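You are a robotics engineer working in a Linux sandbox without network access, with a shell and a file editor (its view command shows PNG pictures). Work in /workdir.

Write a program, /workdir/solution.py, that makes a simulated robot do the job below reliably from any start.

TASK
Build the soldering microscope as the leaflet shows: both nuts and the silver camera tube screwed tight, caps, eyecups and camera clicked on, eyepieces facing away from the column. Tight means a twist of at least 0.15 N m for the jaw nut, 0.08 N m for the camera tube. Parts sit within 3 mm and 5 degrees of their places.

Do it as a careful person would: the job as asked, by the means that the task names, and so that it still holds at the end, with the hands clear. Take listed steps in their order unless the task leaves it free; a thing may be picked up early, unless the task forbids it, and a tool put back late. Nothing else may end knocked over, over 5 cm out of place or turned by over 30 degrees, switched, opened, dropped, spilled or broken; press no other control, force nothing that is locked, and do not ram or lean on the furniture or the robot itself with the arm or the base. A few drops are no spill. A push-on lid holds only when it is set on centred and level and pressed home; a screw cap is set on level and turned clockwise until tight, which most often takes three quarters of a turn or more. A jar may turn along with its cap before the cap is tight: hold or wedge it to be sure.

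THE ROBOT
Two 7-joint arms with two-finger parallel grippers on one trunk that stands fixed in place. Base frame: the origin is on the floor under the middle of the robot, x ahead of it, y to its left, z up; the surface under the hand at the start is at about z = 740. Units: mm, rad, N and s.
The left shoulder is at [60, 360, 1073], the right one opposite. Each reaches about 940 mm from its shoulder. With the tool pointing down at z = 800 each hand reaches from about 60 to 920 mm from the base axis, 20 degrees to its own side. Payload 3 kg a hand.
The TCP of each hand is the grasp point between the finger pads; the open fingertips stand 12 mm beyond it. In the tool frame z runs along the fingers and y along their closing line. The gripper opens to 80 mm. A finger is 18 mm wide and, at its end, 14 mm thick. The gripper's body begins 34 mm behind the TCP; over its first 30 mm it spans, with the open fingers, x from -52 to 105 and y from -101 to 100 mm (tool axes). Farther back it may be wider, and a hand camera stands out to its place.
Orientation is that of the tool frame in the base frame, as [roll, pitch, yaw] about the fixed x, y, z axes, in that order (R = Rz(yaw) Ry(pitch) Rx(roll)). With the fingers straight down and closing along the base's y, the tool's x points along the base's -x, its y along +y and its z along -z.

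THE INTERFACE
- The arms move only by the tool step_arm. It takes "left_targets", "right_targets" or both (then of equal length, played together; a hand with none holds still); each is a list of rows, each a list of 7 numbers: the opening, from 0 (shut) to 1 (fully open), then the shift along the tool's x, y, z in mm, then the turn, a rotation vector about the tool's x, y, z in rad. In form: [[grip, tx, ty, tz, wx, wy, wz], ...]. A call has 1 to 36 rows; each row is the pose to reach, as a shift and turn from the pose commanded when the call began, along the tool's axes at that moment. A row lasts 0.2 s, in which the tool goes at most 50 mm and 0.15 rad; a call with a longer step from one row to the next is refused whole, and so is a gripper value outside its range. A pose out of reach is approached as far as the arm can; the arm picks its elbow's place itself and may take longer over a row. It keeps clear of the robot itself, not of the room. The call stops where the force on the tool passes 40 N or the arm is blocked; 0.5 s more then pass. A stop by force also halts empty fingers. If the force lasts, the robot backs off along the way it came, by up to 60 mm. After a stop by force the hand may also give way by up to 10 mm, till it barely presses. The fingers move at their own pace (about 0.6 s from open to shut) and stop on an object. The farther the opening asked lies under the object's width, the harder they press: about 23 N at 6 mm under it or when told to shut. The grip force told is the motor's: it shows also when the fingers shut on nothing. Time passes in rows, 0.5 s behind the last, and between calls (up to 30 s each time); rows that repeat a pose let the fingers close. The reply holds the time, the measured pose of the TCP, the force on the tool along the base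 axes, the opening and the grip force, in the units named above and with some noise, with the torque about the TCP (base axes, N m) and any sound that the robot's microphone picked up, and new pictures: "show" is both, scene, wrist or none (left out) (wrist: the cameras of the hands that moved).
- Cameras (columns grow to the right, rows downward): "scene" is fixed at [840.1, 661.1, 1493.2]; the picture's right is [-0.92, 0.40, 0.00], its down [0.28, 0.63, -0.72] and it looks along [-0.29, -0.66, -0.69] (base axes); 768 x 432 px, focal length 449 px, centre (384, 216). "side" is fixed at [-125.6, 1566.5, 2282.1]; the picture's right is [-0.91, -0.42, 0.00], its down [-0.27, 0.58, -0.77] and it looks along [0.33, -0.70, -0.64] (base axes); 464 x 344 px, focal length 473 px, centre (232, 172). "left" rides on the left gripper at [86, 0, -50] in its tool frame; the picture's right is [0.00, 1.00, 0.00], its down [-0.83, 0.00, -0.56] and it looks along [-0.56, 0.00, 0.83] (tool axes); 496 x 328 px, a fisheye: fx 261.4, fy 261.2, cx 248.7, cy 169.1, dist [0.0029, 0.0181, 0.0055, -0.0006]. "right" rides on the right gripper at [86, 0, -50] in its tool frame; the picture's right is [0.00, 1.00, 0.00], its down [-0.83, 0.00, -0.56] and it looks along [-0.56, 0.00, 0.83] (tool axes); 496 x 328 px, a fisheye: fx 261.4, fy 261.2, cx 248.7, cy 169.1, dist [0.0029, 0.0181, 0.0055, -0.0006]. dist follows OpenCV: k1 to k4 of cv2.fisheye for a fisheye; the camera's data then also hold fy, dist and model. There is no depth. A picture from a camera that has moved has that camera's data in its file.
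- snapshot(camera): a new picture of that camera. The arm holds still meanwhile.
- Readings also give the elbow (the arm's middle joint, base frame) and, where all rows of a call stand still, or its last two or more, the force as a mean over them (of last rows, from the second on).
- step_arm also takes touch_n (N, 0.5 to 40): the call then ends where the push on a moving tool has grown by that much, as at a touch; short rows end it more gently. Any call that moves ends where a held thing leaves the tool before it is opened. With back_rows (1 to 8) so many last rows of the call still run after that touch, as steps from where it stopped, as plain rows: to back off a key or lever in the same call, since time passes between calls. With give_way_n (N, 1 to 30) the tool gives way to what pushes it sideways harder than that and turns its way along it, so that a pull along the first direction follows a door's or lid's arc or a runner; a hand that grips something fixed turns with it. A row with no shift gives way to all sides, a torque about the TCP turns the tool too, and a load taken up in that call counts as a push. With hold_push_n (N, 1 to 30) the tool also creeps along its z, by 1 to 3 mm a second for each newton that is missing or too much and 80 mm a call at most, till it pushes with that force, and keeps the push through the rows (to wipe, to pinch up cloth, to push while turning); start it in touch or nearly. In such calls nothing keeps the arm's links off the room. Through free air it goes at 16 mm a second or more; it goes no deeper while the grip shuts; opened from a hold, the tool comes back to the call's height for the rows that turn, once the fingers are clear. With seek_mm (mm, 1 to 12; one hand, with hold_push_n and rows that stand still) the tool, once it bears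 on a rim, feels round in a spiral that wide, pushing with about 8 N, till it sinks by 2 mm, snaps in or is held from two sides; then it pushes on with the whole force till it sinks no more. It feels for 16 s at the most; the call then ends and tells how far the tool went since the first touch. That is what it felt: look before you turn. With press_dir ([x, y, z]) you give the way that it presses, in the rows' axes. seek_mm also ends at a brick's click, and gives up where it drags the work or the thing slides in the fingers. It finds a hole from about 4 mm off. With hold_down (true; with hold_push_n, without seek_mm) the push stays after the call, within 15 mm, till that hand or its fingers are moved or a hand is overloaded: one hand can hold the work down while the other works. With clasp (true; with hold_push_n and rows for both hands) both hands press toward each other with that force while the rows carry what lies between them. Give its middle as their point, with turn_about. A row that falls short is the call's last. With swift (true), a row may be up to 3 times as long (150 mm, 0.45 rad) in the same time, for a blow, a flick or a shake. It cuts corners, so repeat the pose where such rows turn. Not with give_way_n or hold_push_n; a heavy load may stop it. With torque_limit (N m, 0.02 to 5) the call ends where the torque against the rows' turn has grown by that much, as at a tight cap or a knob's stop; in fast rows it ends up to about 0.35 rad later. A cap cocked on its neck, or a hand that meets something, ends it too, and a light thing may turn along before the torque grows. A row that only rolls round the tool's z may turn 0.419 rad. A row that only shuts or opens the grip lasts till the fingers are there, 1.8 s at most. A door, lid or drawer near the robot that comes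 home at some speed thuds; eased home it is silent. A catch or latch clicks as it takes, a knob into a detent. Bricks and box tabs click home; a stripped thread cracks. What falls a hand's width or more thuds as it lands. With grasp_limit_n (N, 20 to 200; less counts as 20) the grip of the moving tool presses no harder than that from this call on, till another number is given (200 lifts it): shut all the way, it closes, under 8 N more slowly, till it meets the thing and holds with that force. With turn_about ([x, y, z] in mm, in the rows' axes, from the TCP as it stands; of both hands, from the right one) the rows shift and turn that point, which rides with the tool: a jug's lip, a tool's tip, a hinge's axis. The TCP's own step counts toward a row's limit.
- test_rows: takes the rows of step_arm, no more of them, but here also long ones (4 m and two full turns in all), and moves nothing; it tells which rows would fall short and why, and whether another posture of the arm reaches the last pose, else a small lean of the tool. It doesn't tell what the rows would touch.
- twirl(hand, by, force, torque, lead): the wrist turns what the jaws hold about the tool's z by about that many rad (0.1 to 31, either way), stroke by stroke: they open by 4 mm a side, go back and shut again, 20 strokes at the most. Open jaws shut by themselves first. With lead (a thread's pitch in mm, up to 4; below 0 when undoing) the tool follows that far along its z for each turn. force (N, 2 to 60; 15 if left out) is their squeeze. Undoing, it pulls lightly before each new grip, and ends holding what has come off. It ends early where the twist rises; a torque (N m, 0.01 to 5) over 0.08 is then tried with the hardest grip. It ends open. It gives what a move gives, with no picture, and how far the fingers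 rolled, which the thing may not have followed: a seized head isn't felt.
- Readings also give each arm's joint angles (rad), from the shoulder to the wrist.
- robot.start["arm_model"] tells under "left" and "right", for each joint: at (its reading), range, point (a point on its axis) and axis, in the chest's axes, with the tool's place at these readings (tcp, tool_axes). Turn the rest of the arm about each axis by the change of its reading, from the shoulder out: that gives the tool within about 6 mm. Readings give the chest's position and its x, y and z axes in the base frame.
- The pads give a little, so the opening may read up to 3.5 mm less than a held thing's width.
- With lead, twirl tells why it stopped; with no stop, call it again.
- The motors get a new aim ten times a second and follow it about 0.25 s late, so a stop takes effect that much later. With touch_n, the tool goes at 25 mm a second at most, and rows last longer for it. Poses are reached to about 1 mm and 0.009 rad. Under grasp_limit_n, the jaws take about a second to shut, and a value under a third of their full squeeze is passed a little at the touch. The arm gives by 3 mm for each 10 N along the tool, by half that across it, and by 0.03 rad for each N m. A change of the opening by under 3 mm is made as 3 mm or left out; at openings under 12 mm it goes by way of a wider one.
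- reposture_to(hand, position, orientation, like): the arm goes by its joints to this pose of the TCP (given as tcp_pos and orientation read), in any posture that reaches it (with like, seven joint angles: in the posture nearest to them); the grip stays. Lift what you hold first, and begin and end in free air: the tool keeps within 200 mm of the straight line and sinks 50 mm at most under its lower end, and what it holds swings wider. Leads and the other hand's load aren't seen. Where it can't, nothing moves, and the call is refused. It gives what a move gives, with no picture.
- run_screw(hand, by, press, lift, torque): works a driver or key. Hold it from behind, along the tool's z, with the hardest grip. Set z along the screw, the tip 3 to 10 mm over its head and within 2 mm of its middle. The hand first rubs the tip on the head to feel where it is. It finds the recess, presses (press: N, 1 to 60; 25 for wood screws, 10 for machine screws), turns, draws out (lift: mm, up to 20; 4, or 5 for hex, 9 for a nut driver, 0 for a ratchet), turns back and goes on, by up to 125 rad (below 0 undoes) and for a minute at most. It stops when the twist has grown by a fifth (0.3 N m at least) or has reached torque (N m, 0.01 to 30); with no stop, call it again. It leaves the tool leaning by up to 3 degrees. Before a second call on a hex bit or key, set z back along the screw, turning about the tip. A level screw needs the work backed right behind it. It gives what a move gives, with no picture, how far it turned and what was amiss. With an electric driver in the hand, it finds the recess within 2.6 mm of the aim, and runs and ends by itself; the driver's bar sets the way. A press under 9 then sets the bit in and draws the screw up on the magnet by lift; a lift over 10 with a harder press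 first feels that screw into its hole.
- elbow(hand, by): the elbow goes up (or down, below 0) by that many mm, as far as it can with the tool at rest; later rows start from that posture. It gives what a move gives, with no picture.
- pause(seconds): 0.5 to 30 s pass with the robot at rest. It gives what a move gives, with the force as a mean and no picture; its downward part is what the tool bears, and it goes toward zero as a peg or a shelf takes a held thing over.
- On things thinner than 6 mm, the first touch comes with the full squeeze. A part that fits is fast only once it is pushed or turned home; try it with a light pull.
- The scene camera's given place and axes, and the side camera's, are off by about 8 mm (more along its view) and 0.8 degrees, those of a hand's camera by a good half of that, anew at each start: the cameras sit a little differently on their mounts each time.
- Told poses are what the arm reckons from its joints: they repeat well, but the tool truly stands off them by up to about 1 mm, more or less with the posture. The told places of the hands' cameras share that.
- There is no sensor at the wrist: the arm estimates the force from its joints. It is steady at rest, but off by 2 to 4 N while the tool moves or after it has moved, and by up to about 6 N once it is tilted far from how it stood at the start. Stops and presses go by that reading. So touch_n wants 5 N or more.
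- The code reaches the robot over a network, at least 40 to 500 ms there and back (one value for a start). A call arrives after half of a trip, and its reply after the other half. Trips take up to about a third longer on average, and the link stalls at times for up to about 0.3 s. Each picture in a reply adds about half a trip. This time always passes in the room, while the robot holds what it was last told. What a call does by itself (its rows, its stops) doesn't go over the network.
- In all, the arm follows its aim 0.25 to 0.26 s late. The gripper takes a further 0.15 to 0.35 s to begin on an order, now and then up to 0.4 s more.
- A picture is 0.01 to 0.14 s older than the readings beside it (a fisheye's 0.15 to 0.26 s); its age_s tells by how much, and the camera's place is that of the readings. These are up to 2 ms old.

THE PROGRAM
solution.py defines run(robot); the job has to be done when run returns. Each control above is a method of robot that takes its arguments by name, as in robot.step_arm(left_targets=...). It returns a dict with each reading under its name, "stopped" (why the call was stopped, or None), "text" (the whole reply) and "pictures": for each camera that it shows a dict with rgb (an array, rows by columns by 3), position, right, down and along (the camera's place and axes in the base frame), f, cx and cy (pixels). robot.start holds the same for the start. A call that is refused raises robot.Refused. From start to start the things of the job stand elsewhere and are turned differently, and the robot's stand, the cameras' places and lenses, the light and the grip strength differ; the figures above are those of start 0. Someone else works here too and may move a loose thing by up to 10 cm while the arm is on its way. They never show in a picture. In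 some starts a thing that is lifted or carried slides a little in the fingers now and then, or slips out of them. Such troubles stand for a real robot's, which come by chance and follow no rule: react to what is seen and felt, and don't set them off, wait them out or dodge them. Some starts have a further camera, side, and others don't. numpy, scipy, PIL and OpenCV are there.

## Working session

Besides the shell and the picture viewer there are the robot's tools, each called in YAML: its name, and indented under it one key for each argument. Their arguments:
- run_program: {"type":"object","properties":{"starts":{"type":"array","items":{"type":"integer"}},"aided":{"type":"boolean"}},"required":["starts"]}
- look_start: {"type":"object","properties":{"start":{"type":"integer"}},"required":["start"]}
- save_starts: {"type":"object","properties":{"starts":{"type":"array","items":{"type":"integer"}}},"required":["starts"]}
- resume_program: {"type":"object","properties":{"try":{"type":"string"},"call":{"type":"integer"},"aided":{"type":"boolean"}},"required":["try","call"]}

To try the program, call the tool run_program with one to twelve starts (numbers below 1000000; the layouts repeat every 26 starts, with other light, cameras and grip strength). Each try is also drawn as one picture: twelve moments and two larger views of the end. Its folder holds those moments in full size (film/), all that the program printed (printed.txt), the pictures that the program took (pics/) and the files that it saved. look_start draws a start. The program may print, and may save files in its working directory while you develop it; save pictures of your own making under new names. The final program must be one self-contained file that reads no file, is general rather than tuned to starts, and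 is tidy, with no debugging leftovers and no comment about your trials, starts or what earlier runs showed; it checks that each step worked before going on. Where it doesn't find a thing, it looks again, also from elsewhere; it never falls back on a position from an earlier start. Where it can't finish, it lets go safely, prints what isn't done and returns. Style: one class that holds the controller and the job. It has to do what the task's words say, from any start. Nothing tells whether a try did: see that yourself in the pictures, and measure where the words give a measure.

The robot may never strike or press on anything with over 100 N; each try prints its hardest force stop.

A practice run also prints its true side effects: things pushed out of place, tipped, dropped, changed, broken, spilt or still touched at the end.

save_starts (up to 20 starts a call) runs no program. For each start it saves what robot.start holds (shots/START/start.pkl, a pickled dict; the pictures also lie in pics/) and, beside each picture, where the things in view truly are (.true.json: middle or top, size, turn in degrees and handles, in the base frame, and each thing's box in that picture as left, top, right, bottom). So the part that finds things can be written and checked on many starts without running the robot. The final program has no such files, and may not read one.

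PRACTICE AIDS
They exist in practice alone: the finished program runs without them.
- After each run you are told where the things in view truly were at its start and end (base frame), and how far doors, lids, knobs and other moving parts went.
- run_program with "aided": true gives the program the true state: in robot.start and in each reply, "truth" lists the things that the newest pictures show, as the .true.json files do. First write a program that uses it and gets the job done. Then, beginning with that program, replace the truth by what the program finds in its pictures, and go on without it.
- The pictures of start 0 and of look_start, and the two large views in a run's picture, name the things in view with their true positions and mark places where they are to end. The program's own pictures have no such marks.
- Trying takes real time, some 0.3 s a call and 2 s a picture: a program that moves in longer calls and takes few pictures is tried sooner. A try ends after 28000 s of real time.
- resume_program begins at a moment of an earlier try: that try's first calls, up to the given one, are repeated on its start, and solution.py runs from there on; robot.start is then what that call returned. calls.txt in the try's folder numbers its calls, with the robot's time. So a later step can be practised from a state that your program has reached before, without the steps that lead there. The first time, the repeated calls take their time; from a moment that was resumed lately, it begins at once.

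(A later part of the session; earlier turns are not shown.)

run_program:
  starts: [169,170,171,172,173,174,175,176,177,178,182,183]

```text
start 169: the program ran to its end; ended at 1992 s after 915 calls; force stops 0; side effects: none; picture: runs/052_start169/film.png
truly, at the start (base frame, mm): microscope base middle [641.0, -34.0, 775.0], turned -84.0 degrees; board holder middle [684.0, 326.0, 758.0], turned 145.0 degrees; phone circuit board middle [511.0, 115.0, 754.0], turned -78.0 degrees; holder jaw middle [611.0, 140.0, 745.0], turned -145.0 degrees; holder jaw middle [518.0, 327.0, 745.0], turned -106.0 degrees; square column middle [851.0, 61.0, 845.0], turned -111.0 degrees; height sleeve middle [579.0, -176.0, 775.0], turned 51.0 degrees; focus arm middle [847.0, 271.0, 769.0], turned 177.0 degrees; ring light middle [713.0, -437.0, 758.0], turned -72.0 degrees; objective lens middle [519.0, -315.0, 754.0], turned -62.0 degrees; microscope head middle [749.0, -267.0, 806.0], turned -68.0 degrees; eyepiece middle [875.0, -60.0, 763.0], turned -69.0 degrees; eyepiece middle [588.0, -326.0, 763.0], turned -171.0 degrees; jaw nut middle [513.0, -202.0, 747.0], turned -119.0 degrees; jaw nut middle [680.0, -173.0, 747.0], turned -110.0 degrees; column cap middle [496.0, 205.0, 748.0], turned -141.0 degrees
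truly, at the end (base frame, mm): microscope base middle [641.0, -34.0, 775.0], turned -84.0 degrees; board holder middle [616.0, -36.0, 778.0], turned 95.0 degrees; phone circuit board middle [616.0, -35.0, 780.0], turned -85.0 degrees; holder jaw middle [612.0, 7.0, 785.0], turned 95.0 degrees; holder jaw middle [620.0, -79.0, 785.0], turned -85.0 degrees; square column middle [725.0, -25.0, 860.0], turned -174.0 degrees; height sleeve middle [726.0, -25.0, 845.0], turned 42.0 degrees; focus arm middle [662.0, -32.0, 908.0], turned -84.0 degrees; ring light middle [616.0, -36.0, 886.0], turned -96.0 degrees; objective lens middle [616.0, -36.0, 901.0], turned -38.0 degrees; microscope head middle [604.0, -37.0, 956.0], turned -84.0 degrees; eyepiece middle [567.0, -72.0, 1012.0], turned -67.0 degrees; eyepiece middle [560.0, -10.0, 1012.0], turned -61.0 degrees; jaw nut middle [620.0, -83.0, 797.0], turned -86.0 degrees; jaw nut middle [612.0, 11.0, 797.0], turned -86.0 degrees; column cap middle [724.0, -26.0, 956.0], turned -174.0 degrees
#50 SEARCH ['jaw'] [516. 323.]; #68 ASIDE eyepiece [586. 245.]; #337 SCREWED first nut True 0.12 turned 46.8; #447 SCREWED second nut True 0.12 turned 39.6; #566 TROUBLE the ring is not in the fingers; #570 SEARCH ['ring'] [ 712. -437.]; #579 SEARCH ['ring'] [ 662. -393.]; #759 SCREWED tube True 0.22 turned 20.8
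calls 915 clock 1992.2 cpu 278

start 170: the program ran to its end; ended at 1859 s after 879 calls; force stops 0; side effects: none; picture: runs/052_start170/film.png
truly, at the start (base frame, mm): microscope base middle [750.0, 49.0, 775.0], turned -92.0 degrees; board holder middle [595.0, 357.0, 758.0], turned -89.0 degrees; phone circuit board middle [561.0, 174.0, 754.0], turned -76.0 degrees; holder jaw middle [520.0, 334.0, 745.0], turned -31.0 degrees; holder jaw middle [601.0, 535.0, 745.0], turned -113.0 degrees; square column middle [854.0, 196.0, 845.0], turned -103.0 degrees; height sleeve middle [749.0, 206.0, 775.0], turned -125.0 degrees; focus arm middle [816.0, 359.0, 769.0], turned -119.0 degrees; ring light middle [832.0, -322.0, 758.0], turned 51.0 degrees; objective lens middle [642.0, -146.0, 754.0], turned 170.0 degrees; microscope head middle [812.0, -143.0, 806.0], turned -127.0 degrees; eyepiece middle [544.0, -259.0, 763.0], turned -111.0 degrees; eyepiece middle [570.0, -14.0, 763.0], turned 109.0 degrees; jaw nut middle [558.0, 78.0, 747.0], turned 54.0 degrees; jaw nut middle [522.0, -32.0, 747.0], turned 95.0 degrees; column cap middle [655.0, 258.0, 748.0], turned -111.0 degrees
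truly, at the end (base frame, mm): microscope base middle [750.0, 49.0, 775.0], turned -92.0 degrees; board holder middle [725.0, 51.0, 778.0], turned -92.0 degrees; phone circuit board middle [725.0, 51.0, 780.0], turned -92.0 degrees; holder jaw middle [724.0, 8.0, 785.0], turned -92.0 degrees; holder jaw middle [727.0, 94.0, 785.0], turned 88.0 degrees; square column middle [834.0, 47.0, 860.0], turned -92.0 degrees; height sleeve middle [835.0, 46.0, 845.0], turned -68.0 degrees; focus arm middle [771.0, 49.0, 908.0], turned -92.0 degrees; ring light middle [725.0, 50.0, 886.0], turned 79.0 degrees; objective lens middle [725.0, 50.0, 901.0], turned -178.0 degrees; microscope head middle [713.0, 51.0, 956.0], turned -94.0 degrees; eyepiece middle [674.0, 85.0, 1012.0], turned -38.0 degrees; eyepiece middle [670.0, 23.0, 1012.0], turned 144.0 degrees; jaw nut middle [724.0, 4.0, 797.0], turned -20.0 degrees; jaw nut middle [727.0, 98.0, 797.0], turned 97.0 degrees; column cap middle [833.0, 47.0, 956.0], turned 88.0 degrees
3 TROUBLE the left arm was stopped: stopped (left hand): the held thing left the tool; the commanded pose is now the measured one; #144 SEARCH ['jaw'] [618. 511.]; #161 heard: thud | stopped (left ha; #161 TROUBLE the left arm was stopped: stopped (left hand): the held thing left the tool; the commanded pose is now the measured one; #162 SEARCH ['jaw'] [699. 384.]; #306 SCREWED first nut True 0.12 turned 39.5; #421 SCREWED second nut True 0.15 turned 39.9; #708 SCREWED tube True 0.22 turned 21.3
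calls 879 clock 1859.2 cpu 291

start 171: the program ran to its end; ended at 1318 s after 515 calls; force stops 10, the hardest at 59 N; side effects: none; picture: runs/052_start171/film.png
truly, at the start (base frame, mm): microscope base middle [626.0, 69.0, 775.0], turned -93.0 degrees; board holder middle [665.0, 357.0, 758.0], turned -87.0 degrees; phone circuit board middle [447.0, 239.0, 754.0], turned -88.0 degrees; holder jaw middle [470.0, 337.0, 745.0], turned 70.0 degrees; holder jaw middle [413.0, 398.0, 745.0], turned -113.0 degrees; square column middle [725.0, 219.0, 845.0], turned -85.0 degrees; height sleeve middle [756.0, 300.0, 775.0], turned -114.0 degrees; focus arm middle [841.0, 105.0, 769.0], turned -174.0 degrees; ring light middle [790.0, -304.0, 758.0], turned 142.0 degrees; objective lens middle [537.0, -266.0, 754.0], turned 119.0 degrees; microscope head middle [716.0, -162.0, 806.0], turned -91.0 degrees; eyepiece middle [556.0, 259.0, 763.0], turned -105.0 degrees; eyepiece middle [492.0, -163.0, 763.0], turned 166.0 degrees; jaw nut middle [471.0, 41.0, 747.0], turned 2.0 degrees; jaw nut middle [560.0, -131.0, 747.0], turned 41.0 degrees; column cap middle [561.0, 388.0, 748.0], turned -139.0 degrees
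truly, at the end (base frame, mm): microscope base middle [626.0, 69.0, 775.0], turned -93.0 degrees; board holder middle [601.0, 71.0, 778.0], turned -93.0 degrees; phone circuit board middle [600.0, 71.0, 780.0], turned 87.0 degrees; holder jaw middle [598.0, 28.0, 785.0], turned -93.0 degrees; holder jaw middle [603.0, 114.0, 785.0], turned 87.0 degrees; square column middle [711.0, 65.0, 860.0], turned -93.0 degrees; height sleeve middle [711.0, 65.0, 845.0], turned -161.0 degrees; focus arm middle [868.0, 169.0, 823.0], turned -143.0 degrees; ring light middle [790.0, -304.0, 758.0], turned 142.0 degrees; objective lens middle [537.0, -266.0, 754.0], turned 119.0 degrees; microscope head middle [716.0, -162.0, 806.0], turned -91.0 degrees; eyepiece middle [556.0, 259.0, 763.0], turned -105.0 degrees; eyepiece middle [492.0, -163.0, 763.0], turned 166.0 degrees; jaw nut middle [598.0, 24.0, 797.0], turned 47.0 degrees; jaw nut middle [603.0, 118.0, 797.0], turned 56.0 degrees; column cap middle [561.0, 388.0, 748.0], turned -139.0 degrees
Stopped, as the left arm was stopped: stopped (left hand): the force on the tool passed its limit at 56 N (the readings are from after the stop); the commanded pose is now the measured one. Not done: arm, cap, ring, lens, head, tube, camera, first eyepiece, second eyepiece, first cup, second cup.
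The arms are not parked, as the left arm was stopped: stopped (left hand): the force on the tool passed its limit at 56 N (the readings are from after the stop); the commanded pose is now the measured one.
commanded pose is now the measured one; #510 ASIDE arm [899.  98.]; #511 TROUBLE in recover: the left arm was stopped: stopped (left hand): the force on the tool passed its limit at 59 N (the readings are from after the stop); the commanded pose is now the measured one; #511 ASIDE arm [899.  98.]; #512 TROUBLE in recover: the left arm was stopped: stopped (left hand): the force on the tool passed its limit at 56 N (the readings are from after the stop); the commanded pose is now the measured one
calls 515 clock 1318.0 cpu 184

start 172: the program ran to its end; ended at 2422 s after 1090 calls; force stops 0; side effects: none; picture: runs/052_start172/film.png
truly, at the start (base frame, mm): microscope base middle [594.0, -46.0, 775.0], turned -84.0 degrees; board holder middle [589.0, 255.0, 758.0], turned -103.0 degrees; phone circuit board middle [495.0, 140.0, 754.0], turned -95.0 degrees; holder jaw middle [564.0, 387.0, 745.0], turned -123.0 degrees; holder jaw middle [414.0, 187.0, 745.0], turned 86.0 degrees; square column middle [739.0, 132.0, 845.0], turned -101.0 degrees; height sleeve middle [849.0, 38.0, 775.0], turned 119.0 degrees; focus arm middle [730.0, 304.0, 769.0], turned 40.0 degrees; ring light middle [777.0, -377.0, 758.0], turned 117.0 degrees; objective lens middle [484.0, -459.0, 754.0], turned 89.0 degrees; microscope head middle [725.0, -213.0, 806.0], turned -86.0 degrees; eyepiece middle [639.0, -259.0, 763.0], turned -98.0 degrees; eyepiece middle [764.0, -109.0, 763.0], turned -132.0 degrees; jaw nut middle [561.0, 112.0,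 747.0], turned -58.0 degrees; jaw nut middle [460.0, -182.0, 747.0], turned 89.0 degrees; column cap middle [427.0, -84.0, 748.0], turned 83.0 degrees
truly, at the end (base frame, mm): microscope base middle [594.0, -46.0, 775.0], turned -84.0 degrees; board holder middle [569.0, -48.0, 778.0], turned -85.0 degrees; phone circuit board middle [569.0, -48.0, 780.0], turned -85.0 degrees; holder jaw middle [573.0, -90.0, 785.0], turned -84.0 degrees; holder jaw middle [565.0, -5.0, 785.0], turned 95.0 degrees; square column middle [678.0, -38.0, 860.0], turned -84.0 degrees; height sleeve middle [677.0, -37.0, 845.0], turned -160.0 degrees; focus arm middle [615.0, -44.0, 908.0], turned -84.0 degrees; ring light middle [569.0, -49.0, 886.0], turned 154.0 degrees; objective lens middle [568.0, -49.0, 901.0], turned 150.0 degrees; microscope head middle [555.0, -50.0, 956.0], turned -85.0 degrees; eyepiece middle [518.0, -85.0, 1012.0], turned -4.0 degrees; eyepiece middle [512.0, -23.0, 1012.0], turned 3.0 degrees; jaw nut middle [573.0, -95.0, 797.0], turned -168.0 degrees; jaw nut middle [564.0, -1.0, 797.0], turned 68.0 degrees; column cap middle [676.0, -38.0, 956.0], turned 95.0 degrees
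r; #760 TROUBLE the right arm was stopped: stopped (right hand): the held thing left the tool; the commanded pose is now the measured one; #761 SEARCH ['camera'] [ 474. -301.]; #769 SEARCH ['camera'] [ 449. -325.]; #811 SEARCH ['camera'] [ 619. -616.]; #822 ASIDE camera [ 476. -400.]; #827 TROUBLE the camera is not in the fingers; #831 SEARCH ['camera'] [ 467. -400.]; #840 SEARCH ['camera'] [ 575. -428.]; #866 ASIDE camera [566. 245.]; #879 SEARCH ['camera'] [566. 245.]; #1035 not in: second cup
calls 1090 clock 2422.2 cpu 547

start 173: the program ran to its end; ended at 1784 s after 839 calls; force stops 0; side effects: none; picture: runs/052_start173/film.png
truly, at the start (base frame, mm): microscope base middle [499.0, 35.0, 775.0], turned -90.0 degrees; board holder middle [357.0, 349.0, 758.0], turned 21.0 degrees; phone circuit board middle [292.0, 168.0, 754.0], turned -91.0 degrees; holder jaw middle [325.0, 80.0, 745.0], turned -123.0 degrees; holder jaw middle [775.0, 244.0, 745.0], turned -150.0 degrees; square column middle [564.0, 234.0, 845.0], turned -79.0 degrees; height sleeve middle [751.0, 178.0, 775.0], turned 117.0 degrees; focus arm middle [525.0, 397.0, 769.0], turned -177.0 degrees; ring light middle [483.0, -359.0, 758.0], turned -126.0 degrees; objective lens middle [245.0, -205.0, 754.0], turned -43.0 degrees; microscope head middle [565.0, -147.0, 806.0], turned -76.0 degrees; eyepiece middle [520.0, -267.0, 763.0], turned 123.0 degrees; eyepiece middle [278.0, -78.0, 763.0], turned 44.0 degrees; jaw nut middle [263.0, 16.0, 747.0], turned 177.0 degrees; jaw nut middle [427.0, 214.0, 747.0], turned -19.0 degrees; column cap middle [373.0, -99.0, 748.0], turned -125.0 degrees
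truly, at the end (base frame, mm): microscope base middle [499.0, 35.0, 775.0], turned -90.0 degrees; board holder middle [474.0, 35.0, 778.0], turned -90.0 degrees; phone circuit board middle [474.0, 35.0, 780.0], turned -90.0 degrees; holder jaw middle [474.0, -8.0, 785.0], turned -90.0 degrees; holder jaw middle [474.0, 77.0, 785.0], turned 90.0 degrees; square column middle [583.0, 36.0, 860.0], turned -90.0 degrees; height sleeve middle [584.0, 36.0, 845.0], turned 72.0 degrees; focus arm middle [520.0, 36.0, 908.0], turned -90.0 degrees; ring light middle [474.0, 35.0, 886.0], turned -94.0 degrees; objective lens middle [474.0, 35.0, 901.0], turned 3.0 degrees; microscope head middle [463.0, 35.0, 956.0], turned -89.0 degrees; eyepiece middle [422.0, 3.0, 1012.0], turned -127.0 degrees; eyepiece middle [421.0, 65.0, 1012.0], turned 1.0 degrees; jaw nut middle [474.0, -12.0, 797.0], turned 36.0 degrees; jaw nut middle [474.0, 82.0, 797.0], turned -85.0 degrees; column cap middle [582.0, 36.0, 956.0], turned 90.0 degrees
#52 SEARCH ['jaw'] [772. 243.]; #283 SCREWED first nut True 0.27 turned 39.5; #400 SCREWED second nut True 0.14 turned 39.9; #684 SCREWED tube True 0.31 turned 21.3
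calls 839 clock 1784.3 cpu 281

start 174: the program ran to its end; ended at 1945 s after 879 calls; force stops 0; side effects: none; picture: runs/052_start174/film.png
truly, at the start (base frame, mm): microscope base middle [700.0, 65.0, 775.0], turned -99.0 degrees; board holder middle [661.0, 284.0, 758.0], turned -88.0 degrees; phone circuit board middle [561.0, 247.0, 754.0], turned -114.0 degrees; holder jaw middle [848.0, 265.0, 745.0], turned 170.0 degrees; holder jaw middle [610.0, 415.0, 745.0], turned -93.0 degrees; square column middle [739.0, 251.0, 845.0], turned -90.0 degrees; height sleeve middle [907.0, 185.0, 775.0], turned 65.0 degrees; focus arm middle [785.0, 464.0, 769.0], turned 135.0 degrees; ring light middle [725.0, -136.0, 758.0], turned -81.0 degrees; objective lens middle [528.0, -403.0, 754.0], turned -171.0 degrees; microscope head middle [842.0, -157.0, 806.0], turned -84.0 degrees; eyepiece middle [747.0, -215.0, 763.0], turned -152.0 degrees; eyepiece middle [596.0, -163.0, 763.0], turned -161.0 degrees; jaw nut middle [619.0, -88.0, 747.0], turned -67.0 degrees; jaw nut middle [524.0, 44.0, 747.0], turned -17.0 degrees; column cap middle [528.0, 433.0, 748.0], turned -137.0 degrees
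truly, at the end (base frame, mm): microscope base middle [700.0, 64.0, 775.0], turned -99.0 degrees; board holder middle [676.0, 68.0, 778.0], turned 81.0 degrees; phone circuit board middle [676.0, 68.0, 780.0], turned -99.0 degrees; holder jaw middle [682.0, 110.0, 785.0], turned 81.0 degrees; holder jaw middle [669.0, 26.0, 785.0], turned -100.0 degrees; square column middle [784.0, 52.0, 860.0], turned -99.0 degrees; height sleeve middle [784.0, 53.0, 845.0], turned 27.0 degrees; focus arm middle [721.0, 62.0, 908.0], turned -99.0 degrees; ring light middle [676.0, 70.0, 886.0], turned -35.0 degrees; objective lens middle [676.0, 70.0, 901.0], turned -111.0 degrees; microscope head middle [664.0, 72.0, 956.0], turned -98.0 degrees; eyepiece middle [628.0, 109.0, 1012.0], turned -60.0 degrees; eyepiece middle [620.0, 48.0, 1012.0], turned -107.0 degrees; jaw nut middle [683.0, 114.0, 797.0], turned -30.0 degrees; jaw nut middle [668.0, 21.0, 797.0], turned -110.0 degrees; column cap middle [783.0, 53.0, 956.0], turned 81.0 degrees
#48 SEARCH ['jaw'] [609. 411.]; #58 SEARCH ['jaw'] [844. 265.]; #76 ASIDE tube [ 645. -373.]; #178 ASIDE column [588. 350.]; #188 SEARCH ['column'] [588. 350.]; #330 SCREWED first nut True 0.11 turned 39.8; #441 SCREWED second nut True 0.24 turned 39.5; #722 SCREWED tube True 0.33 turned 20.9
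calls 879 clock 1944.8 cpu 272

start 175: the program ran to its end; ended at 1899 s after 849 calls; force stops 0; side effects: none; picture: runs/052_start175/film.png
truly, at the start (base frame, mm): microscope base middle [535.0, 26.0, 775.0], turned -90.0 degrees; board holder middle [461.0, 275.0, 758.0], turned -78.0 degrees; phone circuit board middle [352.0, 141.0, 754.0], turned -84.0 degrees; holder jaw middle [324.0, 239.0, 745.0], turned -17.0 degrees; holder jaw middle [436.0, 454.0, 745.0], turned -137.0 degrees; square column middle [565.0, 203.0, 845.0], turned -59.0 degrees; height sleeve middle [737.0, 229.0, 775.0], turned -165.0 degrees; focus arm middle [567.0, 427.0, 769.0], turned 175.0 degrees; ring light middle [469.0, -404.0, 758.0], turned -10.0 degrees; objective lens middle [383.0, -342.0, 754.0], turned -156.0 degrees; microscope head middle [626.0, -156.0, 806.0], turned -96.0 degrees; eyepiece middle [354.0, -253.0, 763.0], turned -154.0 degrees; eyepiece middle [494.0, -301.0, 763.0], turned -149.0 degrees; jaw nut middle [323.0, 25.0, 747.0], turned -166.0 degrees; jaw nut middle [371.0, -48.0, 747.0], turned -168.0 degrees; column cap middle [729.0, 102.0, 748.0], turned -37.0 degrees
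truly, at the end (base frame, mm): microscope base middle [535.0, 26.0, 775.0], turned -90.0 degrees; board holder middle [510.0, 27.0, 778.0], turned -91.0 degrees; phone circuit board middle [510.0, 27.0, 780.0], turned -91.0 degrees; holder jaw middle [510.0, -16.0, 785.0], turned -91.0 degrees; holder jaw middle [511.0, 70.0, 785.0], turned 89.0 degrees; square column middle [619.0, 26.0, 860.0], turned -90.0 degrees; height sleeve middle [619.0, 26.0, 845.0], turned 120.0 degrees; focus arm middle [556.0, 26.0, 908.0], turned -90.0 degrees; ring light middle [509.0, 27.0, 886.0], turned 20.0 degrees; objective lens middle [510.0, 27.0, 901.0], turned -98.0 degrees; microscope head middle [498.0, 28.0, 956.0], turned -91.0 degrees; eyepiece middle [458.0, 60.0, 1012.0], turned 175.0 degrees; eyepiece middle [457.0, -2.0, 1012.0], turned -66.0 degrees; jaw nut middle [510.0, 74.0, 797.0], turned -148.0 degrees; jaw nut middle [509.0, -20.0, 797.0], turned 120.0 degrees; column cap middle [618.0, 26.0, 956.0], turned -90.0 degrees
#51 SEARCH ['jaw'] [433. 452.]; #60 SEARCH ['jaw'] [328. 238.]; #295 SCREWED first nut True 0.2 turned 39.5; #409 SCREWED second nut True 0.11 turned 39.9; #691 SCREWED tube True 0.18 turned 20.9
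calls 849 clock 1898.9 cpu 312

start 176: the program ran to its end; ended at 2030 s after 860 calls; force stops 0; side effects: none; picture: runs/052_start176/film.png
truly, at the start (base frame, mm): microscope base middle [547.0, 4.0, 775.0], turned -96.0 degrees; board holder middle [461.0, 255.0, 758.0], turned -85.0 degrees; phone circuit board middle [354.0, 214.0, 754.0], turned -88.0 degrees; holder jaw middle [389.0, 389.0, 745.0], turned -161.0 degrees; holder jaw middle [341.0, 326.0, 745.0], turned -73.0 degrees; square column middle [607.0, 163.0, 845.0], turned -89.0 degrees; height sleeve middle [756.0, 83.0, 775.0], turned -27.0 degrees; focus arm middle [666.0, 339.0, 769.0], turned -145.0 degrees; ring light middle [664.0, -297.0, 758.0], turned -90.0 degrees; objective lens middle [417.0, -286.0, 754.0], turned 63.0 degrees; microscope head middle [589.0, -189.0, 806.0], turned -90.0 degrees; eyepiece middle [475.0, -409.0, 763.0], turned -170.0 degrees; eyepiece middle [363.0, -49.0, 763.0], turned -129.0 degrees; jaw nut middle [343.0, 100.0, 747.0], turned 93.0 degrees; jaw nut middle [429.0, -180.0, 747.0], turned -138.0 degrees; column cap middle [534.0, 143.0, 748.0], turned 61.0 degrees
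truly, at the end (base frame, mm): microscope base middle [548.0, 4.0, 775.0], turned -96.0 degrees; board holder middle [523.0, 7.0, 778.0], turned -97.0 degrees; phone circuit board middle [523.0, 7.0, 780.0], turned -97.0 degrees; holder jaw middle [527.0, 50.0, 785.0], turned 83.0 degrees; holder jaw middle [518.0, -36.0, 785.0], turned -97.0 degrees; height sleeve middle [632.0, -5.0, 845.0], turned -19.0 degrees; focus arm middle [568.0, 2.0, 908.0], turned -96.0 degrees; ring light middle [522.0, 8.0, 886.0], turned 159.0 degrees; objective lens middle [522.0, 8.0, 901.0], turned 87.0 degrees; microscope head middle [511.0, 9.0, 956.0], turned -95.0 degrees; eyepiece middle [467.0, -18.0, 1012.0], turned -100.0 degrees; eyepiece middle [473.0, 43.0, 1012.0], turned 90.0 degrees; jaw nut middle [517.0, -40.0, 797.0], turned -46.0 degrees; jaw nut middle [528.0, 54.0, 797.0], turned -115.0 degrees; column cap middle [630.0, -5.0, 956.0], turned -7.0 degrees; rubber eyecup middle [458.0, 44.0, 1032.0], turned 117.0 degrees
#53 SEARCH ['jaw'] [343. 322.]; #293 SCREWED first nut True 0.12 turned 41.0; #421 SCREWED second nut True 0.11 turned 42.7; #706 SCREWED tube True 0.22 turned 21.0
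calls 860 clock 2029.4 cpu 284

start 177: the program ran to its end; ended at 1946 s after 927 calls; force stops 0; side effects: none; picture: runs/052_start177/film.png
truly, at the start (base frame, mm): microscope base middle [629.0, -19.0, 775.0], turned -90.0 degrees; board holder middle [562.0, 272.0, 758.0], turned 1.0 degrees; phone circuit board middle [482.0, 167.0, 754.0], turned -94.0 degrees; holder jaw middle [923.0, 326.0, 745.0], turned 10.0 degrees; holder jaw middle [625.0, 403.0, 745.0], turned -44.0 degrees; square column middle [854.0, 117.0, 845.0], turned -99.0 degrees; height sleeve middle [834.0, 32.0, 775.0], turned 29.0 degrees; focus arm middle [708.0, 297.0, 769.0], turned 174.0 degrees; ring light middle [796.0, -343.0, 758.0], turned -94.0 degrees; objective lens middle [572.0, -160.0, 754.0], turned 65.0 degrees; microscope head middle [702.0, -211.0, 806.0], turned -102.0 degrees; eyepiece middle [802.0, -233.0, 763.0], turned 98.0 degrees; eyepiece middle [714.0, -357.0, 763.0], turned -67.0 degrees; jaw nut middle [556.0, 115.0, 747.0], turned -11.0 degrees; jaw nut middle [514.0, -393.0, 747.0], turned -1.0 degrees; column cap middle [588.0, 174.0, 748.0], turned -111.0 degrees
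truly, at the end (base frame, mm): microscope base middle [629.0, -19.0, 775.0], turned -90.0 degrees; board holder middle [604.0, -18.0, 778.0], turned 89.0 degrees; phone circuit board middle [603.0, -18.0, 780.0], turned -91.0 degrees; holder jaw middle [604.0, 25.0, 785.0], turned 88.0 degrees; holder jaw middle [603.0, -62.0, 785.0], turned -91.0 degrees; square column middle [713.0, -19.0, 860.0], turned -90.0 degrees; height sleeve middle [713.0, -20.0, 845.0], turned -45.0 degrees; focus arm middle [650.0, -18.0, 908.0], turned -90.0 degrees; ring light middle [603.0, -18.0, 886.0], turned -49.0 degrees; objective lens middle [603.0, -18.0, 901.0], turned 78.0 degrees; microscope head middle [592.0, -17.0, 956.0], turned -92.0 degrees; eyepiece middle [550.0, -46.0, 1012.0], turned -134.0 degrees; eyepiece middle [552.0, 16.0, 1012.0], turned -9.0 degrees; jaw nut middle [603.0, -65.0, 797.0], turned 41.0 degrees; jaw nut middle [604.0, 29.0, 797.0], turned -10.0 degrees; column cap middle [712.0, -19.0, 956.0], turned -91.0 degrees
#52 SEARCH ['jaw'] [627. 400.]; #281 SCREWED first nut True 0.14 turned 40.5; #406 SCREWED second nut True 0.11 turned 41.8; #446 ASIDE sleeve [550. 365.]; #630 TROUBLE the tube is not where it was; #630 SEARCH ['tube'] [ 575. -322.]; #639 SEARCH ['tube'] [ 469. -339.]; #735 SCREWED tube True 0.24 turned 21.2; #807 slid eyepiece [ 4 -3 -4]
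calls 927 clock 1945.9 cpu 312

start 178: the program ran to its end; ended at 1951 s after 905 calls; force stops 0; side effects: none; picture: runs/052_start178/film.png
truly, at the start (base frame, mm): microscope base middle [617.0, 71.0, 775.0], turned -91.0 degrees; board holder middle [549.0, 373.0, 758.0], turned 4.0 degrees; phone circuit board middle [449.0, 231.0, 754.0], turned -84.0 degrees; holder jaw middle [542.0, 473.0, 745.0], turned -45.0 degrees; holder jaw middle [556.0, 295.0, 745.0], turned -112.0 degrees; square column middle [819.0, 146.0, 845.0], turned -90.0 degrees; height sleeve middle [715.0, 295.0, 775.0], turned -152.0 degrees; focus arm middle [871.0, 366.0, 769.0], turned 110.0 degrees; ring light middle [711.0, -220.0, 758.0], turned -96.0 degrees; objective lens middle [616.0, -340.0, 754.0], turned 60.0 degrees; microscope head middle [718.0, -120.0, 806.0], turned -87.0 degrees; eyepiece middle [408.0, 106.0, 763.0], turned 7.0 degrees; eyepiece middle [808.0, -32.0, 763.0], turned -141.0 degrees; jaw nut middle [426.0, 302.0, 747.0], turned 51.0 degrees; jaw nut middle [535.0, -76.0, 747.0], turned 53.0 degrees; column cap middle [437.0, -108.0, 748.0], turned -179.0 degrees
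truly, at the end (base frame, mm): microscope base middle [617.0, 71.0, 775.0], turned -91.0 degrees; board holder middle [592.0, 71.0, 778.0], turned -91.0 degrees; phone circuit board middle [593.0, 71.0, 780.0], turned -91.0 degrees; holder jaw middle [592.0, 28.0, 785.0], turned -92.0 degrees; holder jaw middle [594.0, 114.0, 785.0], turned 88.0 degrees; square column middle [702.0, 69.0, 860.0], turned -91.0 degrees; height sleeve middle [703.0, 69.0, 845.0], turned -164.0 degrees; focus arm middle [638.0, 70.0, 908.0], turned -91.0 degrees; ring light middle [592.0, 71.0, 886.0], turned -156.0 degrees; objective lens middle [593.0, 71.0, 901.0], turned 89.0 degrees; microscope head middle [581.0, 71.0, 956.0], turned -91.0 degrees; eyepiece middle [540.0, 41.0, 1012.0], turned -30.0 degrees; eyepiece middle [541.0, 103.0, 1012.0], turned 28.0 degrees; jaw nut middle [591.0, 24.0, 797.0], turned -127.0 degrees; jaw nut middle [594.0, 118.0, 797.0], turned 25.0 degrees; column cap middle [700.0, 69.0, 956.0], turned 179.0 degrees
True 0.25 turned 39.5; #413 SCREWED second nut True 0.13 turned 39.9; #451 heard: thud | stopped (left ha; #451 TROUBLE the left arm was stopped: stopped (left hand): the held thing left the tool; the commanded pose is now the measured one; #452 SEARCH ['sleeve'] [715. 296.]; #460 SEARCH ['sleeve'] [644. 360.]; #476 ASIDE sleeve [556. 305.]; #487 SEARCH ['sleeve'] [556. 305.]; #562 slid cap [ 6  0 -1]; #568 slid cap [-5  0  3]; #750 SCREWED tube True 0.31 turned 21.3; #766 slid camera [ 1 16 -1]
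calls 905 clock 1950.7 cpu 310

start 182: the program ran to its end; ended at 2537 s after 1023 calls; force stops 0; side effects: none; picture: runs/052_start182/film.png
truly, at the start (base frame, mm): microscope base middle [581.0, -29.0, 775.0], turned -87.0 degrees; board holder middle [540.0, 263.0, 758.0], turned 55.0 degrees; phone circuit board middle [411.0, 151.0, 754.0], turned -99.0 degrees; holder jaw middle [541.0, 398.0, 745.0], turned 149.0 degrees; holder jaw middle [562.0, 145.0, 745.0], turned -2.0 degrees; square column middle [672.0, 153.0, 845.0], turned -84.0 degrees; height sleeve middle [376.0, -44.0, 775.0], turned -113.0 degrees; focus arm middle [817.0, 225.0, 769.0], turned 118.0 degrees; ring light middle [663.0, -347.0, 758.0], turned -34.0 degrees; objective lens middle [523.0, -427.0, 754.0], turned -87.0 degrees; microscope head middle [659.0, -211.0, 806.0], turned -75.0 degrees; eyepiece middle [780.0, 29.0, 763.0], turned -21.0 degrees; eyepiece middle [407.0, -263.0, 763.0], turned -179.0 degrees; jaw nut middle [565.0, -313.0, 747.0], turned 55.0 degrees; jaw nut middle [456.0, -268.0, 747.0], turned -110.0 degrees; column cap middle [493.0, 129.0, 748.0], turned 97.0 degrees
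truly, at the end (base frame, mm): microscope base middle [581.0, -29.0, 775.0], turned -87.0 degrees; board holder middle [556.0, -30.0, 778.0], turned 93.0 degrees; phone circuit board middle [556.0, -29.0, 780.0], turned -87.0 degrees; holder jaw middle [558.0, -72.0, 785.0], turned -88.0 degrees; holder jaw middle [554.0, 13.0, 785.0], turned 92.0 degrees; square column middle [665.0, -24.0, 860.0], turned -87.0 degrees; height sleeve middle [666.0, -24.0, 845.0], turned 134.0 degrees; focus arm middle [602.0, -27.0, 908.0], turned -87.0 degrees; ring light middle [555.0, -29.0, 886.0], turned 132.0 degrees; objective lens middle [554.0, -29.0, 901.0], turned -24.0 degrees; microscope head middle [541.0, -29.0, 956.0], turned -88.0 degrees; eyepiece middle [499.0, 1.0, 1012.0], turned -77.0 degrees; eyepiece middle [502.0, -61.0, 1012.0], turned 151.0 degrees; jaw nut middle [558.0, -77.0, 797.0], turned 46.0 degrees; jaw nut middle [554.0, 17.0, 797.0], turned -123.0 degrees; column cap middle [664.0, -23.0, 956.0], turned 2.0 degrees
SIDE sleeve [560. 235.]; #482 heard: thud | stopped (right h; #482 TROUBLE the right arm was stopped: stopped (right hand): the held thing left the tool; the commanded pose is now the measured one; #483 SEARCH ['sleeve'] [572. 193.]; #503 ASIDE sleeve [560. 335.]; #515 SEARCH ['sleeve'] [560. 335.]; #787 SCREWED tube True 0.25 turned 21.6; #882 TROUBLE the cup is not where it was; #882 SEARCH ['cup'] [ 544. -207.]; #892 SEARCH ['cup'] [ 490. -259.]; #923 not in: first cup; #938 not in: first cup
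calls 1023 clock 2536.7 cpu 556

start 183: the program ran to its end; ended at 2203 s after 1114 calls; force stops 1, the hardest at 40 N; side effects: none; picture: runs/052_start183/film.png
truly, at the start (base frame, mm): microscope base middle [629.0, 16.0, 775.0], turned -95.0 degrees; board holder middle [501.0, 372.0, 758.0], turned 93.0 degrees; phone circuit board middle [432.0, 167.0, 754.0], turned -71.0 degrees; holder jaw middle [357.0, 193.0, 745.0], turned -81.0 degrees; holder jaw middle [431.0, 348.0, 745.0], turned -166.0 degrees; square column middle [670.0, 190.0, 845.0], turned -120.0 degrees; height sleeve middle [409.0, 70.0, 775.0], turned 124.0 degrees; focus arm middle [690.0, 344.0, 769.0], turned 164.0 degrees; ring light middle [709.0, -304.0, 758.0], turned -169.0 degrees; objective lens middle [580.0, -311.0, 754.0], turned -43.0 degrees; microscope head middle [617.0, -159.0, 806.0], turned -101.0 degrees; eyepiece middle [750.0, -370.0, 763.0], turned -3.0 degrees; eyepiece middle [397.0, -346.0, 763.0], turned 25.0 degrees; jaw nut middle [489.0, -131.0, 747.0], turned 101.0 degrees; jaw nut middle [555.0, 202.0, 747.0], turned 98.0 degrees; column cap middle [418.0, -177.0, 748.0], turned 43.0 degrees
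truly, at the end (base frame, mm): microscope base middle [628.0, 15.0, 775.0], turned -95.0 degrees; board holder middle [603.0, 16.0, 778.0], turned 85.0 degrees; phone circuit board middle [603.0, 17.0, 780.0], turned -96.0 degrees; holder jaw middle [607.0, 59.0, 785.0], turned 85.0 degrees; holder jaw middle [599.0, -27.0, 785.0], turned -94.0 degrees; square column middle [712.0, 7.0, 860.0], turned -95.0 degrees; height sleeve middle [713.0, 7.0, 845.0], turned -57.0 degrees; focus arm middle [649.0, 13.0, 908.0], turned -95.0 degrees; ring light middle [603.0, 18.0, 886.0], turned -129.0 degrees; objective lens middle [604.0, 18.0, 901.0], turned 31.0 degrees; microscope head middle [592.0, 19.0, 956.0], turned -95.0 degrees; eyepiece middle [554.0, 53.0, 1012.0], turned 99.0 degrees; eyepiece middle [549.0, -9.0, 1012.0], turned -9.0 degrees; jaw nut middle [608.0, 63.0, 797.0], turned 82.0 degrees; jaw nut middle [599.0, -30.0, 797.0], turned 76.0 degrees; column cap middle [711.0, 7.0, 956.0], turned 85.0 degrees
#51 SEARCH ['jaw'] [358. 189.]; #148 TROUBLE the jaw is not where it was; #150 SEARCH ['jaw'] [358. 190.]; #162 SEARCH ['jaw'] [370. 107.]; #395 TROUBLE the right hand stopped short: stopped in row 1 (right hand): the force on the tool passed its limit at 40 N (the readings are from after the stop); the commanded pose is now the measured one; #563 SCREWED first nut True 0.18 turned 39.9; #680 SCREWED second nut True 0.12 turned 39.7; #960 SCREWED tube True 0.18 turned 20.8
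calls 1114 clock 2202.7 cpu 304
```

```bash
cd /workdir; awk '/== before arm/{p=1} p' runs/052_start171/trace.txt | cut -c1-330 | head -70; ls runs/052_start171/pics | tail -12
```

```text
== before arm call 442 clock 1084.2 cpu 114
* pick arm [848.01  42.56 739.58] left 30 [-66.     0.    16.54] 0.0 4.6 0.6
  #443 repos l [] p=[841.  108.4 990.1] F=[ 0.5 -0.1  0.1] Tz=0.15 w=46.7 g=0.0 t=1088.1 
  #444 repos l [] p=[841.1 108.8 825.8] F=[-0.1 -0.3  0.4] Tz=0.18 w=46.7 g=0.1 t=1089.7 
  #445 step_ l ['show'] p=[841.1 108.5 826. ] F=[ 0.  -0.3  0.4] Tz=0.18 w=41.8 g=0.0 t=1091.5 
  [138] pick arm sup 0.61 seen 366 move [-0.28  0.2   0.7   0.    0.   -0.01]
  #446 step_ l ['show'] p=[840.6 108.6 782.1] F=[-0.7  0.3  1. ] Tz=0.08 w=41.8 g=0.1 t=1093.6 
  [139] pick arm sup 0.58 seen 404 move [ 0.13  0.03 -0.14  0.   -0.   -0.01]
  [140] pick arm sup 0.60 seen 771 move [-0.06 -0.04  0.08  0.   -0.    0.01]
  #447 step_ l ['touch_n'] p=[841.1 108.2 757.1] F=[-0.9 -0.6  0.2] Tz=0.2 w=41.8 g=0.0 t=1096.2 
  #448 step_ l [] p=[841.2 108.3 757.2] F=[ 0.1 -0.2  0.6] Tz=0.22 w=35.6 g=26.7 t=1098.0 
  #449 pause r ['seconds'] p=[ 330.6 -369.1 1299.8] F=[1.2 1.4 1.3] Tz=0.09 w=80.0 g=0.0 t=1099.9 
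* TROUBLE the arm is not in the fingers
  #450 pause r ['seconds'] p=[ 330.6 -369.1 1299.8] F=[1.1 1.3 1.3] Tz=0.06 w=80.0 g=0.0 t=1101.9 
  #451 step_ l [] p=[841.2 108.3 757.2] F=[0.2 0.8 0.4] Tz=0.09 w=41.6 g=0.0 t=1103.4 
  #452 step_ l [] p=[840.3 108.4 772.2] F=[ 0.5 -0.8 -0.9] Tz=-0.08 w=41.6 g=0.0 t=1104.9 
  #453 step_ l [] p=[840.8 108.5 826.1] F=[ 0.1 -0.2  1.7] Tz=0.14 w=41.6 g=0.1 t=1106.5 
* SEARCH ['arm'] [841. 108.]
  #454 repos l [] p=[841.1 108.1 991.4] F=[0.7 0.2 0.6] Tz=-0.06 w=41.6 g=0.0 t=1108.2 
  #455 repos l [] p=[828.  166.  939.9] F=[0.2 0.5 0.1] Tz=0.09 w=41.6 g=0.0 t=1113.2 
  #456 step_ l ['show'] p=[828.1 166.1 939.9] F=[0.3 0.3 0.2] Tz=0.1 w=41.6 g=0.0 t=1114.8 
  #457 repos l [] p=[ 709.8  146.  1079.9] F=[-0.1  0.  -0.4] Tz=0.02 w=41.6 g=0.0 t=1117.7 
  #458 repos l [] p=[710.6 145.7 970.9] F=[ 0.3 -0.1  0.5] Tz=0.09 w=41.6 g=0.0 t=1119.2 
  #459 step_ l ['show'] p=[710.4 145.8 970.6] F=[0.1 0.  0.6] Tz=0.11 w=41.6 g=0.0 t=1120.7 
  #460 repos l [] p=[ 329.7  409.9 1300.6] F=[-0.2  1.1  0.3] Tz=0.0 w=41.6 g=0.0 t=1124.2 
  #461 repos r [] p=[ 687.4   18.8 1010.2] F=[0.  0.6 0.9] Tz=0.03 w=80.0 g=0.0 t=1128.4 
  #462 step_ r ['show'] p=[ 687.4   18.8 1010.2] F=[-0.1  0.7  0.8] Tz=0.02 w=80.0 g=0.0 t=1130.0 
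  cand arm 848,41,-0:0.66/611 798,197,-1d(-0.31,0,0.95):0.02/600 861,69,-1d(0.1,0.84,-0.53):0.01/462 733,137,20d(0.1,0.84,-0.53):0.01/651 859,16,1d(0.1,-0.84,-0.53):0.01/400
* SEARCH ['arm'] [848.  41.]
  #463 repos r [] p=[ 330.1 -370.7 1300.2] F=[ 1.7  1.1 -0.1] Tz=0.0 w=80.0 g=0.1 t=1150.4 
  #464 repos l [] p=[ 684.6  102.3 1015.5] F=[0.4 0.  0.1] Tz=0.13 w=41.6 g=0.1 t=1153.5 
  #465 step_ l ['show'] p=[ 684.5  102.8 1016. ] F=[0.  0.4 0.1] Tz=0.12 w=41.6 g=0.0 t=1155.0 
  #466 repos l [] p=[ 329.5  409.9 1300.4] F=[-0.2 -0.2 -0.2] Tz=0.09 w=41.6 g=0.1 t=1158.3 
  #467 repos r [] p=[706.  -27.7 986.6] F=[1.  0.2 1.9] Tz=0.17 w=80.0 g=0.1 t=1161.8 
  #468 step_ r ['show'] p=[705.9 -28.  987.1] F=[1.1 0.1 0.7] Tz=0.12 w=80.0 g=0.0 t=1163.3 
  cand arm 847,41,-0:0.67/354 973,-96,20:0.25/71 792,191,-0d(-0.31,0,0.95):0.12/301 806,108,0d(0.1,0.84,-0.53):0.06/185 739,164,21d(-0.31,0,0.95):0.04/341
* pick arm [847.35  41.45 739.63] left 45 [-66.     0.    16.56] 0.0 4.4 1.0
  #469 repos r [] p=[ 329.7 -370.3 1300.2] F=[-1.   0.7  2.9] Tz=0.02 w=80.0 g=0.1 t=1181.8 
  #470 repos l [] p=[ 684.   264.2 1192.9] F=[-0.3 -0.2  0.8] Tz=0.08 w=41.6 g=0.1 t=1184.8 
  #471 repos l [] p=[841.  106.4 826.7] F=[-0.5  0.5 -0.3] Tz=0.11 w=41.6 g=0.0 t=1187.5 
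  #472 step_ l ['show'] p=[840.8 106.7 826.4] F=[0.  0.6 0.3] Tz=0.03 w=41.6 g=0.1 t=1189.1 
  [141] pick arm sup 0.03 seen 304 move [-3.66 -1.05 -0.02  0.   -0.    4.08]
* TROUBLE the arm is not where it was
* SEARCH ['arm'] [847.  41.]
  #473 repos l [] p=[840.8 106.9 990.3] F=[-1.  -0.4  1.3] Tz=0.13 w=41.6 g=0.0 t=1191.2 
  #474 repos l [] p=[ 683.9  103.2 1015.7] F=[ 0.1 -0.4 -0.6] Tz=-0.01 w=41.6 g=0.1 t=1194.3 
  #475 step_ l ['show'] p=[ 683.9  103.1 1016. ] F=[0.4 0.  0.1] Tz=-0.02 w=41.6 g=0.1 t=1195.9 
  #476 repos l [] p=[ 329.3  410.1 1299.6] F=[ 0.1  1.  -0.4] Tz=0.05 w=41.6 g=0.0 t=1199.2 
  #477 repos r [] p=[705.1 -28.4 987.5] F=[ 1.3 -0.1  1.4] Tz=0.07 w=80.0 g=0.1 t=1202.7 
  #478 step_ r ['show'] p=[705.1 -28.4 987.3] F=[1.6 0.2 1.4] Tz=0.09 w=80.0 g=0.0 t=1204.2 
  cand arm 899,97,-0:0.67/325 973,-96,20:0.23/72 748,162,20d(-0.31,0,0.95):0.06/326 700,138,21d(0.1,-0.84,-0.53):0.05/342 839,156,0d(0.1,0.84,-0.53):0.04/223
* SEARCH ['arm'] [899.  97.]
  #479 repos r [] p=[ 329.8 -370.2 1300.4] F=[ 0.4 -0.3  0.7] Tz=-0.06 w=80.0 g=0.1 t=1221.8 
  #480 repos l [] p=[ 679.9  314.4 1222.7] F=[ 0.4  1.1 -0.8] Tz=0.12 w=41.6 g=0.1 t=1224.8 
  #481 repos l [] p=[842.  110.5 878.2] F=[0.6 0.1 0.1] Tz=0.0 w=41.6 g=0.1 t=1227.7 
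  #482 step_ l ['show'] p=[842.  110.6 878.5] F=[ 0.5 -0.1 -0.1] Tz=0.01 w=41.6 g=0.1 t=1229.2 
  #483 repos l [] p=[ 679.4  315.3 1223.1] F=[-0.2  0.6 -0.8] Tz=-0.06 w=41.6 g=0.0 t=1232.2 
  #484 repos l [] p=[ 329.8  410.2 1299.8] F=[ 0.7  0.6 -0.2] Tz=0.08 w=41.6 g=0.1 t=1235.1 
  #485 repos r [] p=[ 605.8 -240.4 1253.2] F=[ 0.2 -2.   1.4] Tz=0.03 w=80.0 g=0.2 t=1238.4 
  #486 repos r [] p=[ 741.1   13.5 1011. ] F=[ 0.9 -0.4  2.7] Tz=0.1 w=80.0 g=0.1 t=1240.8 
  #487 step_ r ['show'] p=[ 741.7   14.6 1009.7] F=[ 0.4 -1.7  1.5] Tz=0.02 w=80.0 g=0.1 t=1243.1 
  cand arm 899,98,0:0.63/551 877,149,1d(0.1,-0.84,-0.53):0.11/592 739,135,19d(0.1,0.84,-0.53):0.07/199 917,-62,20d(-0.31,0,0.95):0.02/213 755,154,20d(0.1,-0.84,-0.53):0.01/227
* pick arm [898.83  97.61 740.02] left 0 [-106.38    1.39   20.43] 0.0 1.0 0.4
  #488 repos r [] p=[ 605.5 -241.9 1253.3] F=[ 1.1 -0.1  2.8] Tz=0.08 w=80.0 g=0.0 t=1263.5 
  #489 repos r [] p=[ 329.8 -370.  1299.7] F=[ 0.1 -1.2  0.2] Tz=-0.05 w=80.0 g=0.0 t=1265.9 
  #490 repos l [] p=[ 694.   337.4 1197.5] F=[-0.4  0.3  1.2] Tz=0.11 w=41.6 g=0.2 t=1268.8 
  #491 repos l [] p=[871.  200.  830.7] F=[ 0.4  0.1 -0.3] Tz=0.04 w=41.6 g=0.0 t=1271.6 
  #492 step_ l ['show'] p=[870.9 200.2 830.2] F=[-0.1  0.2 -0.8] Tz=0.08 w=78.6 g=0.0 t=1273.7 
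  [142] pick arm sup 0.47 seen 422 move [ 0.48 -0.03 -0.01 -0.   -0.   -0.11]
  #493 step_ l ['show'] p=[870.9 200.6 785.5] F=[-0.4  0.2  0.4] Tz=0.21 w=78.6 g=0.0 t=1275.8 
530_right.json
530_right.png
535_left.json
535_left.png
540_right.json
540_right.png
545_left.json
545_left.png
546_left.json
546_left.png
551_left.json
551_left.png
```

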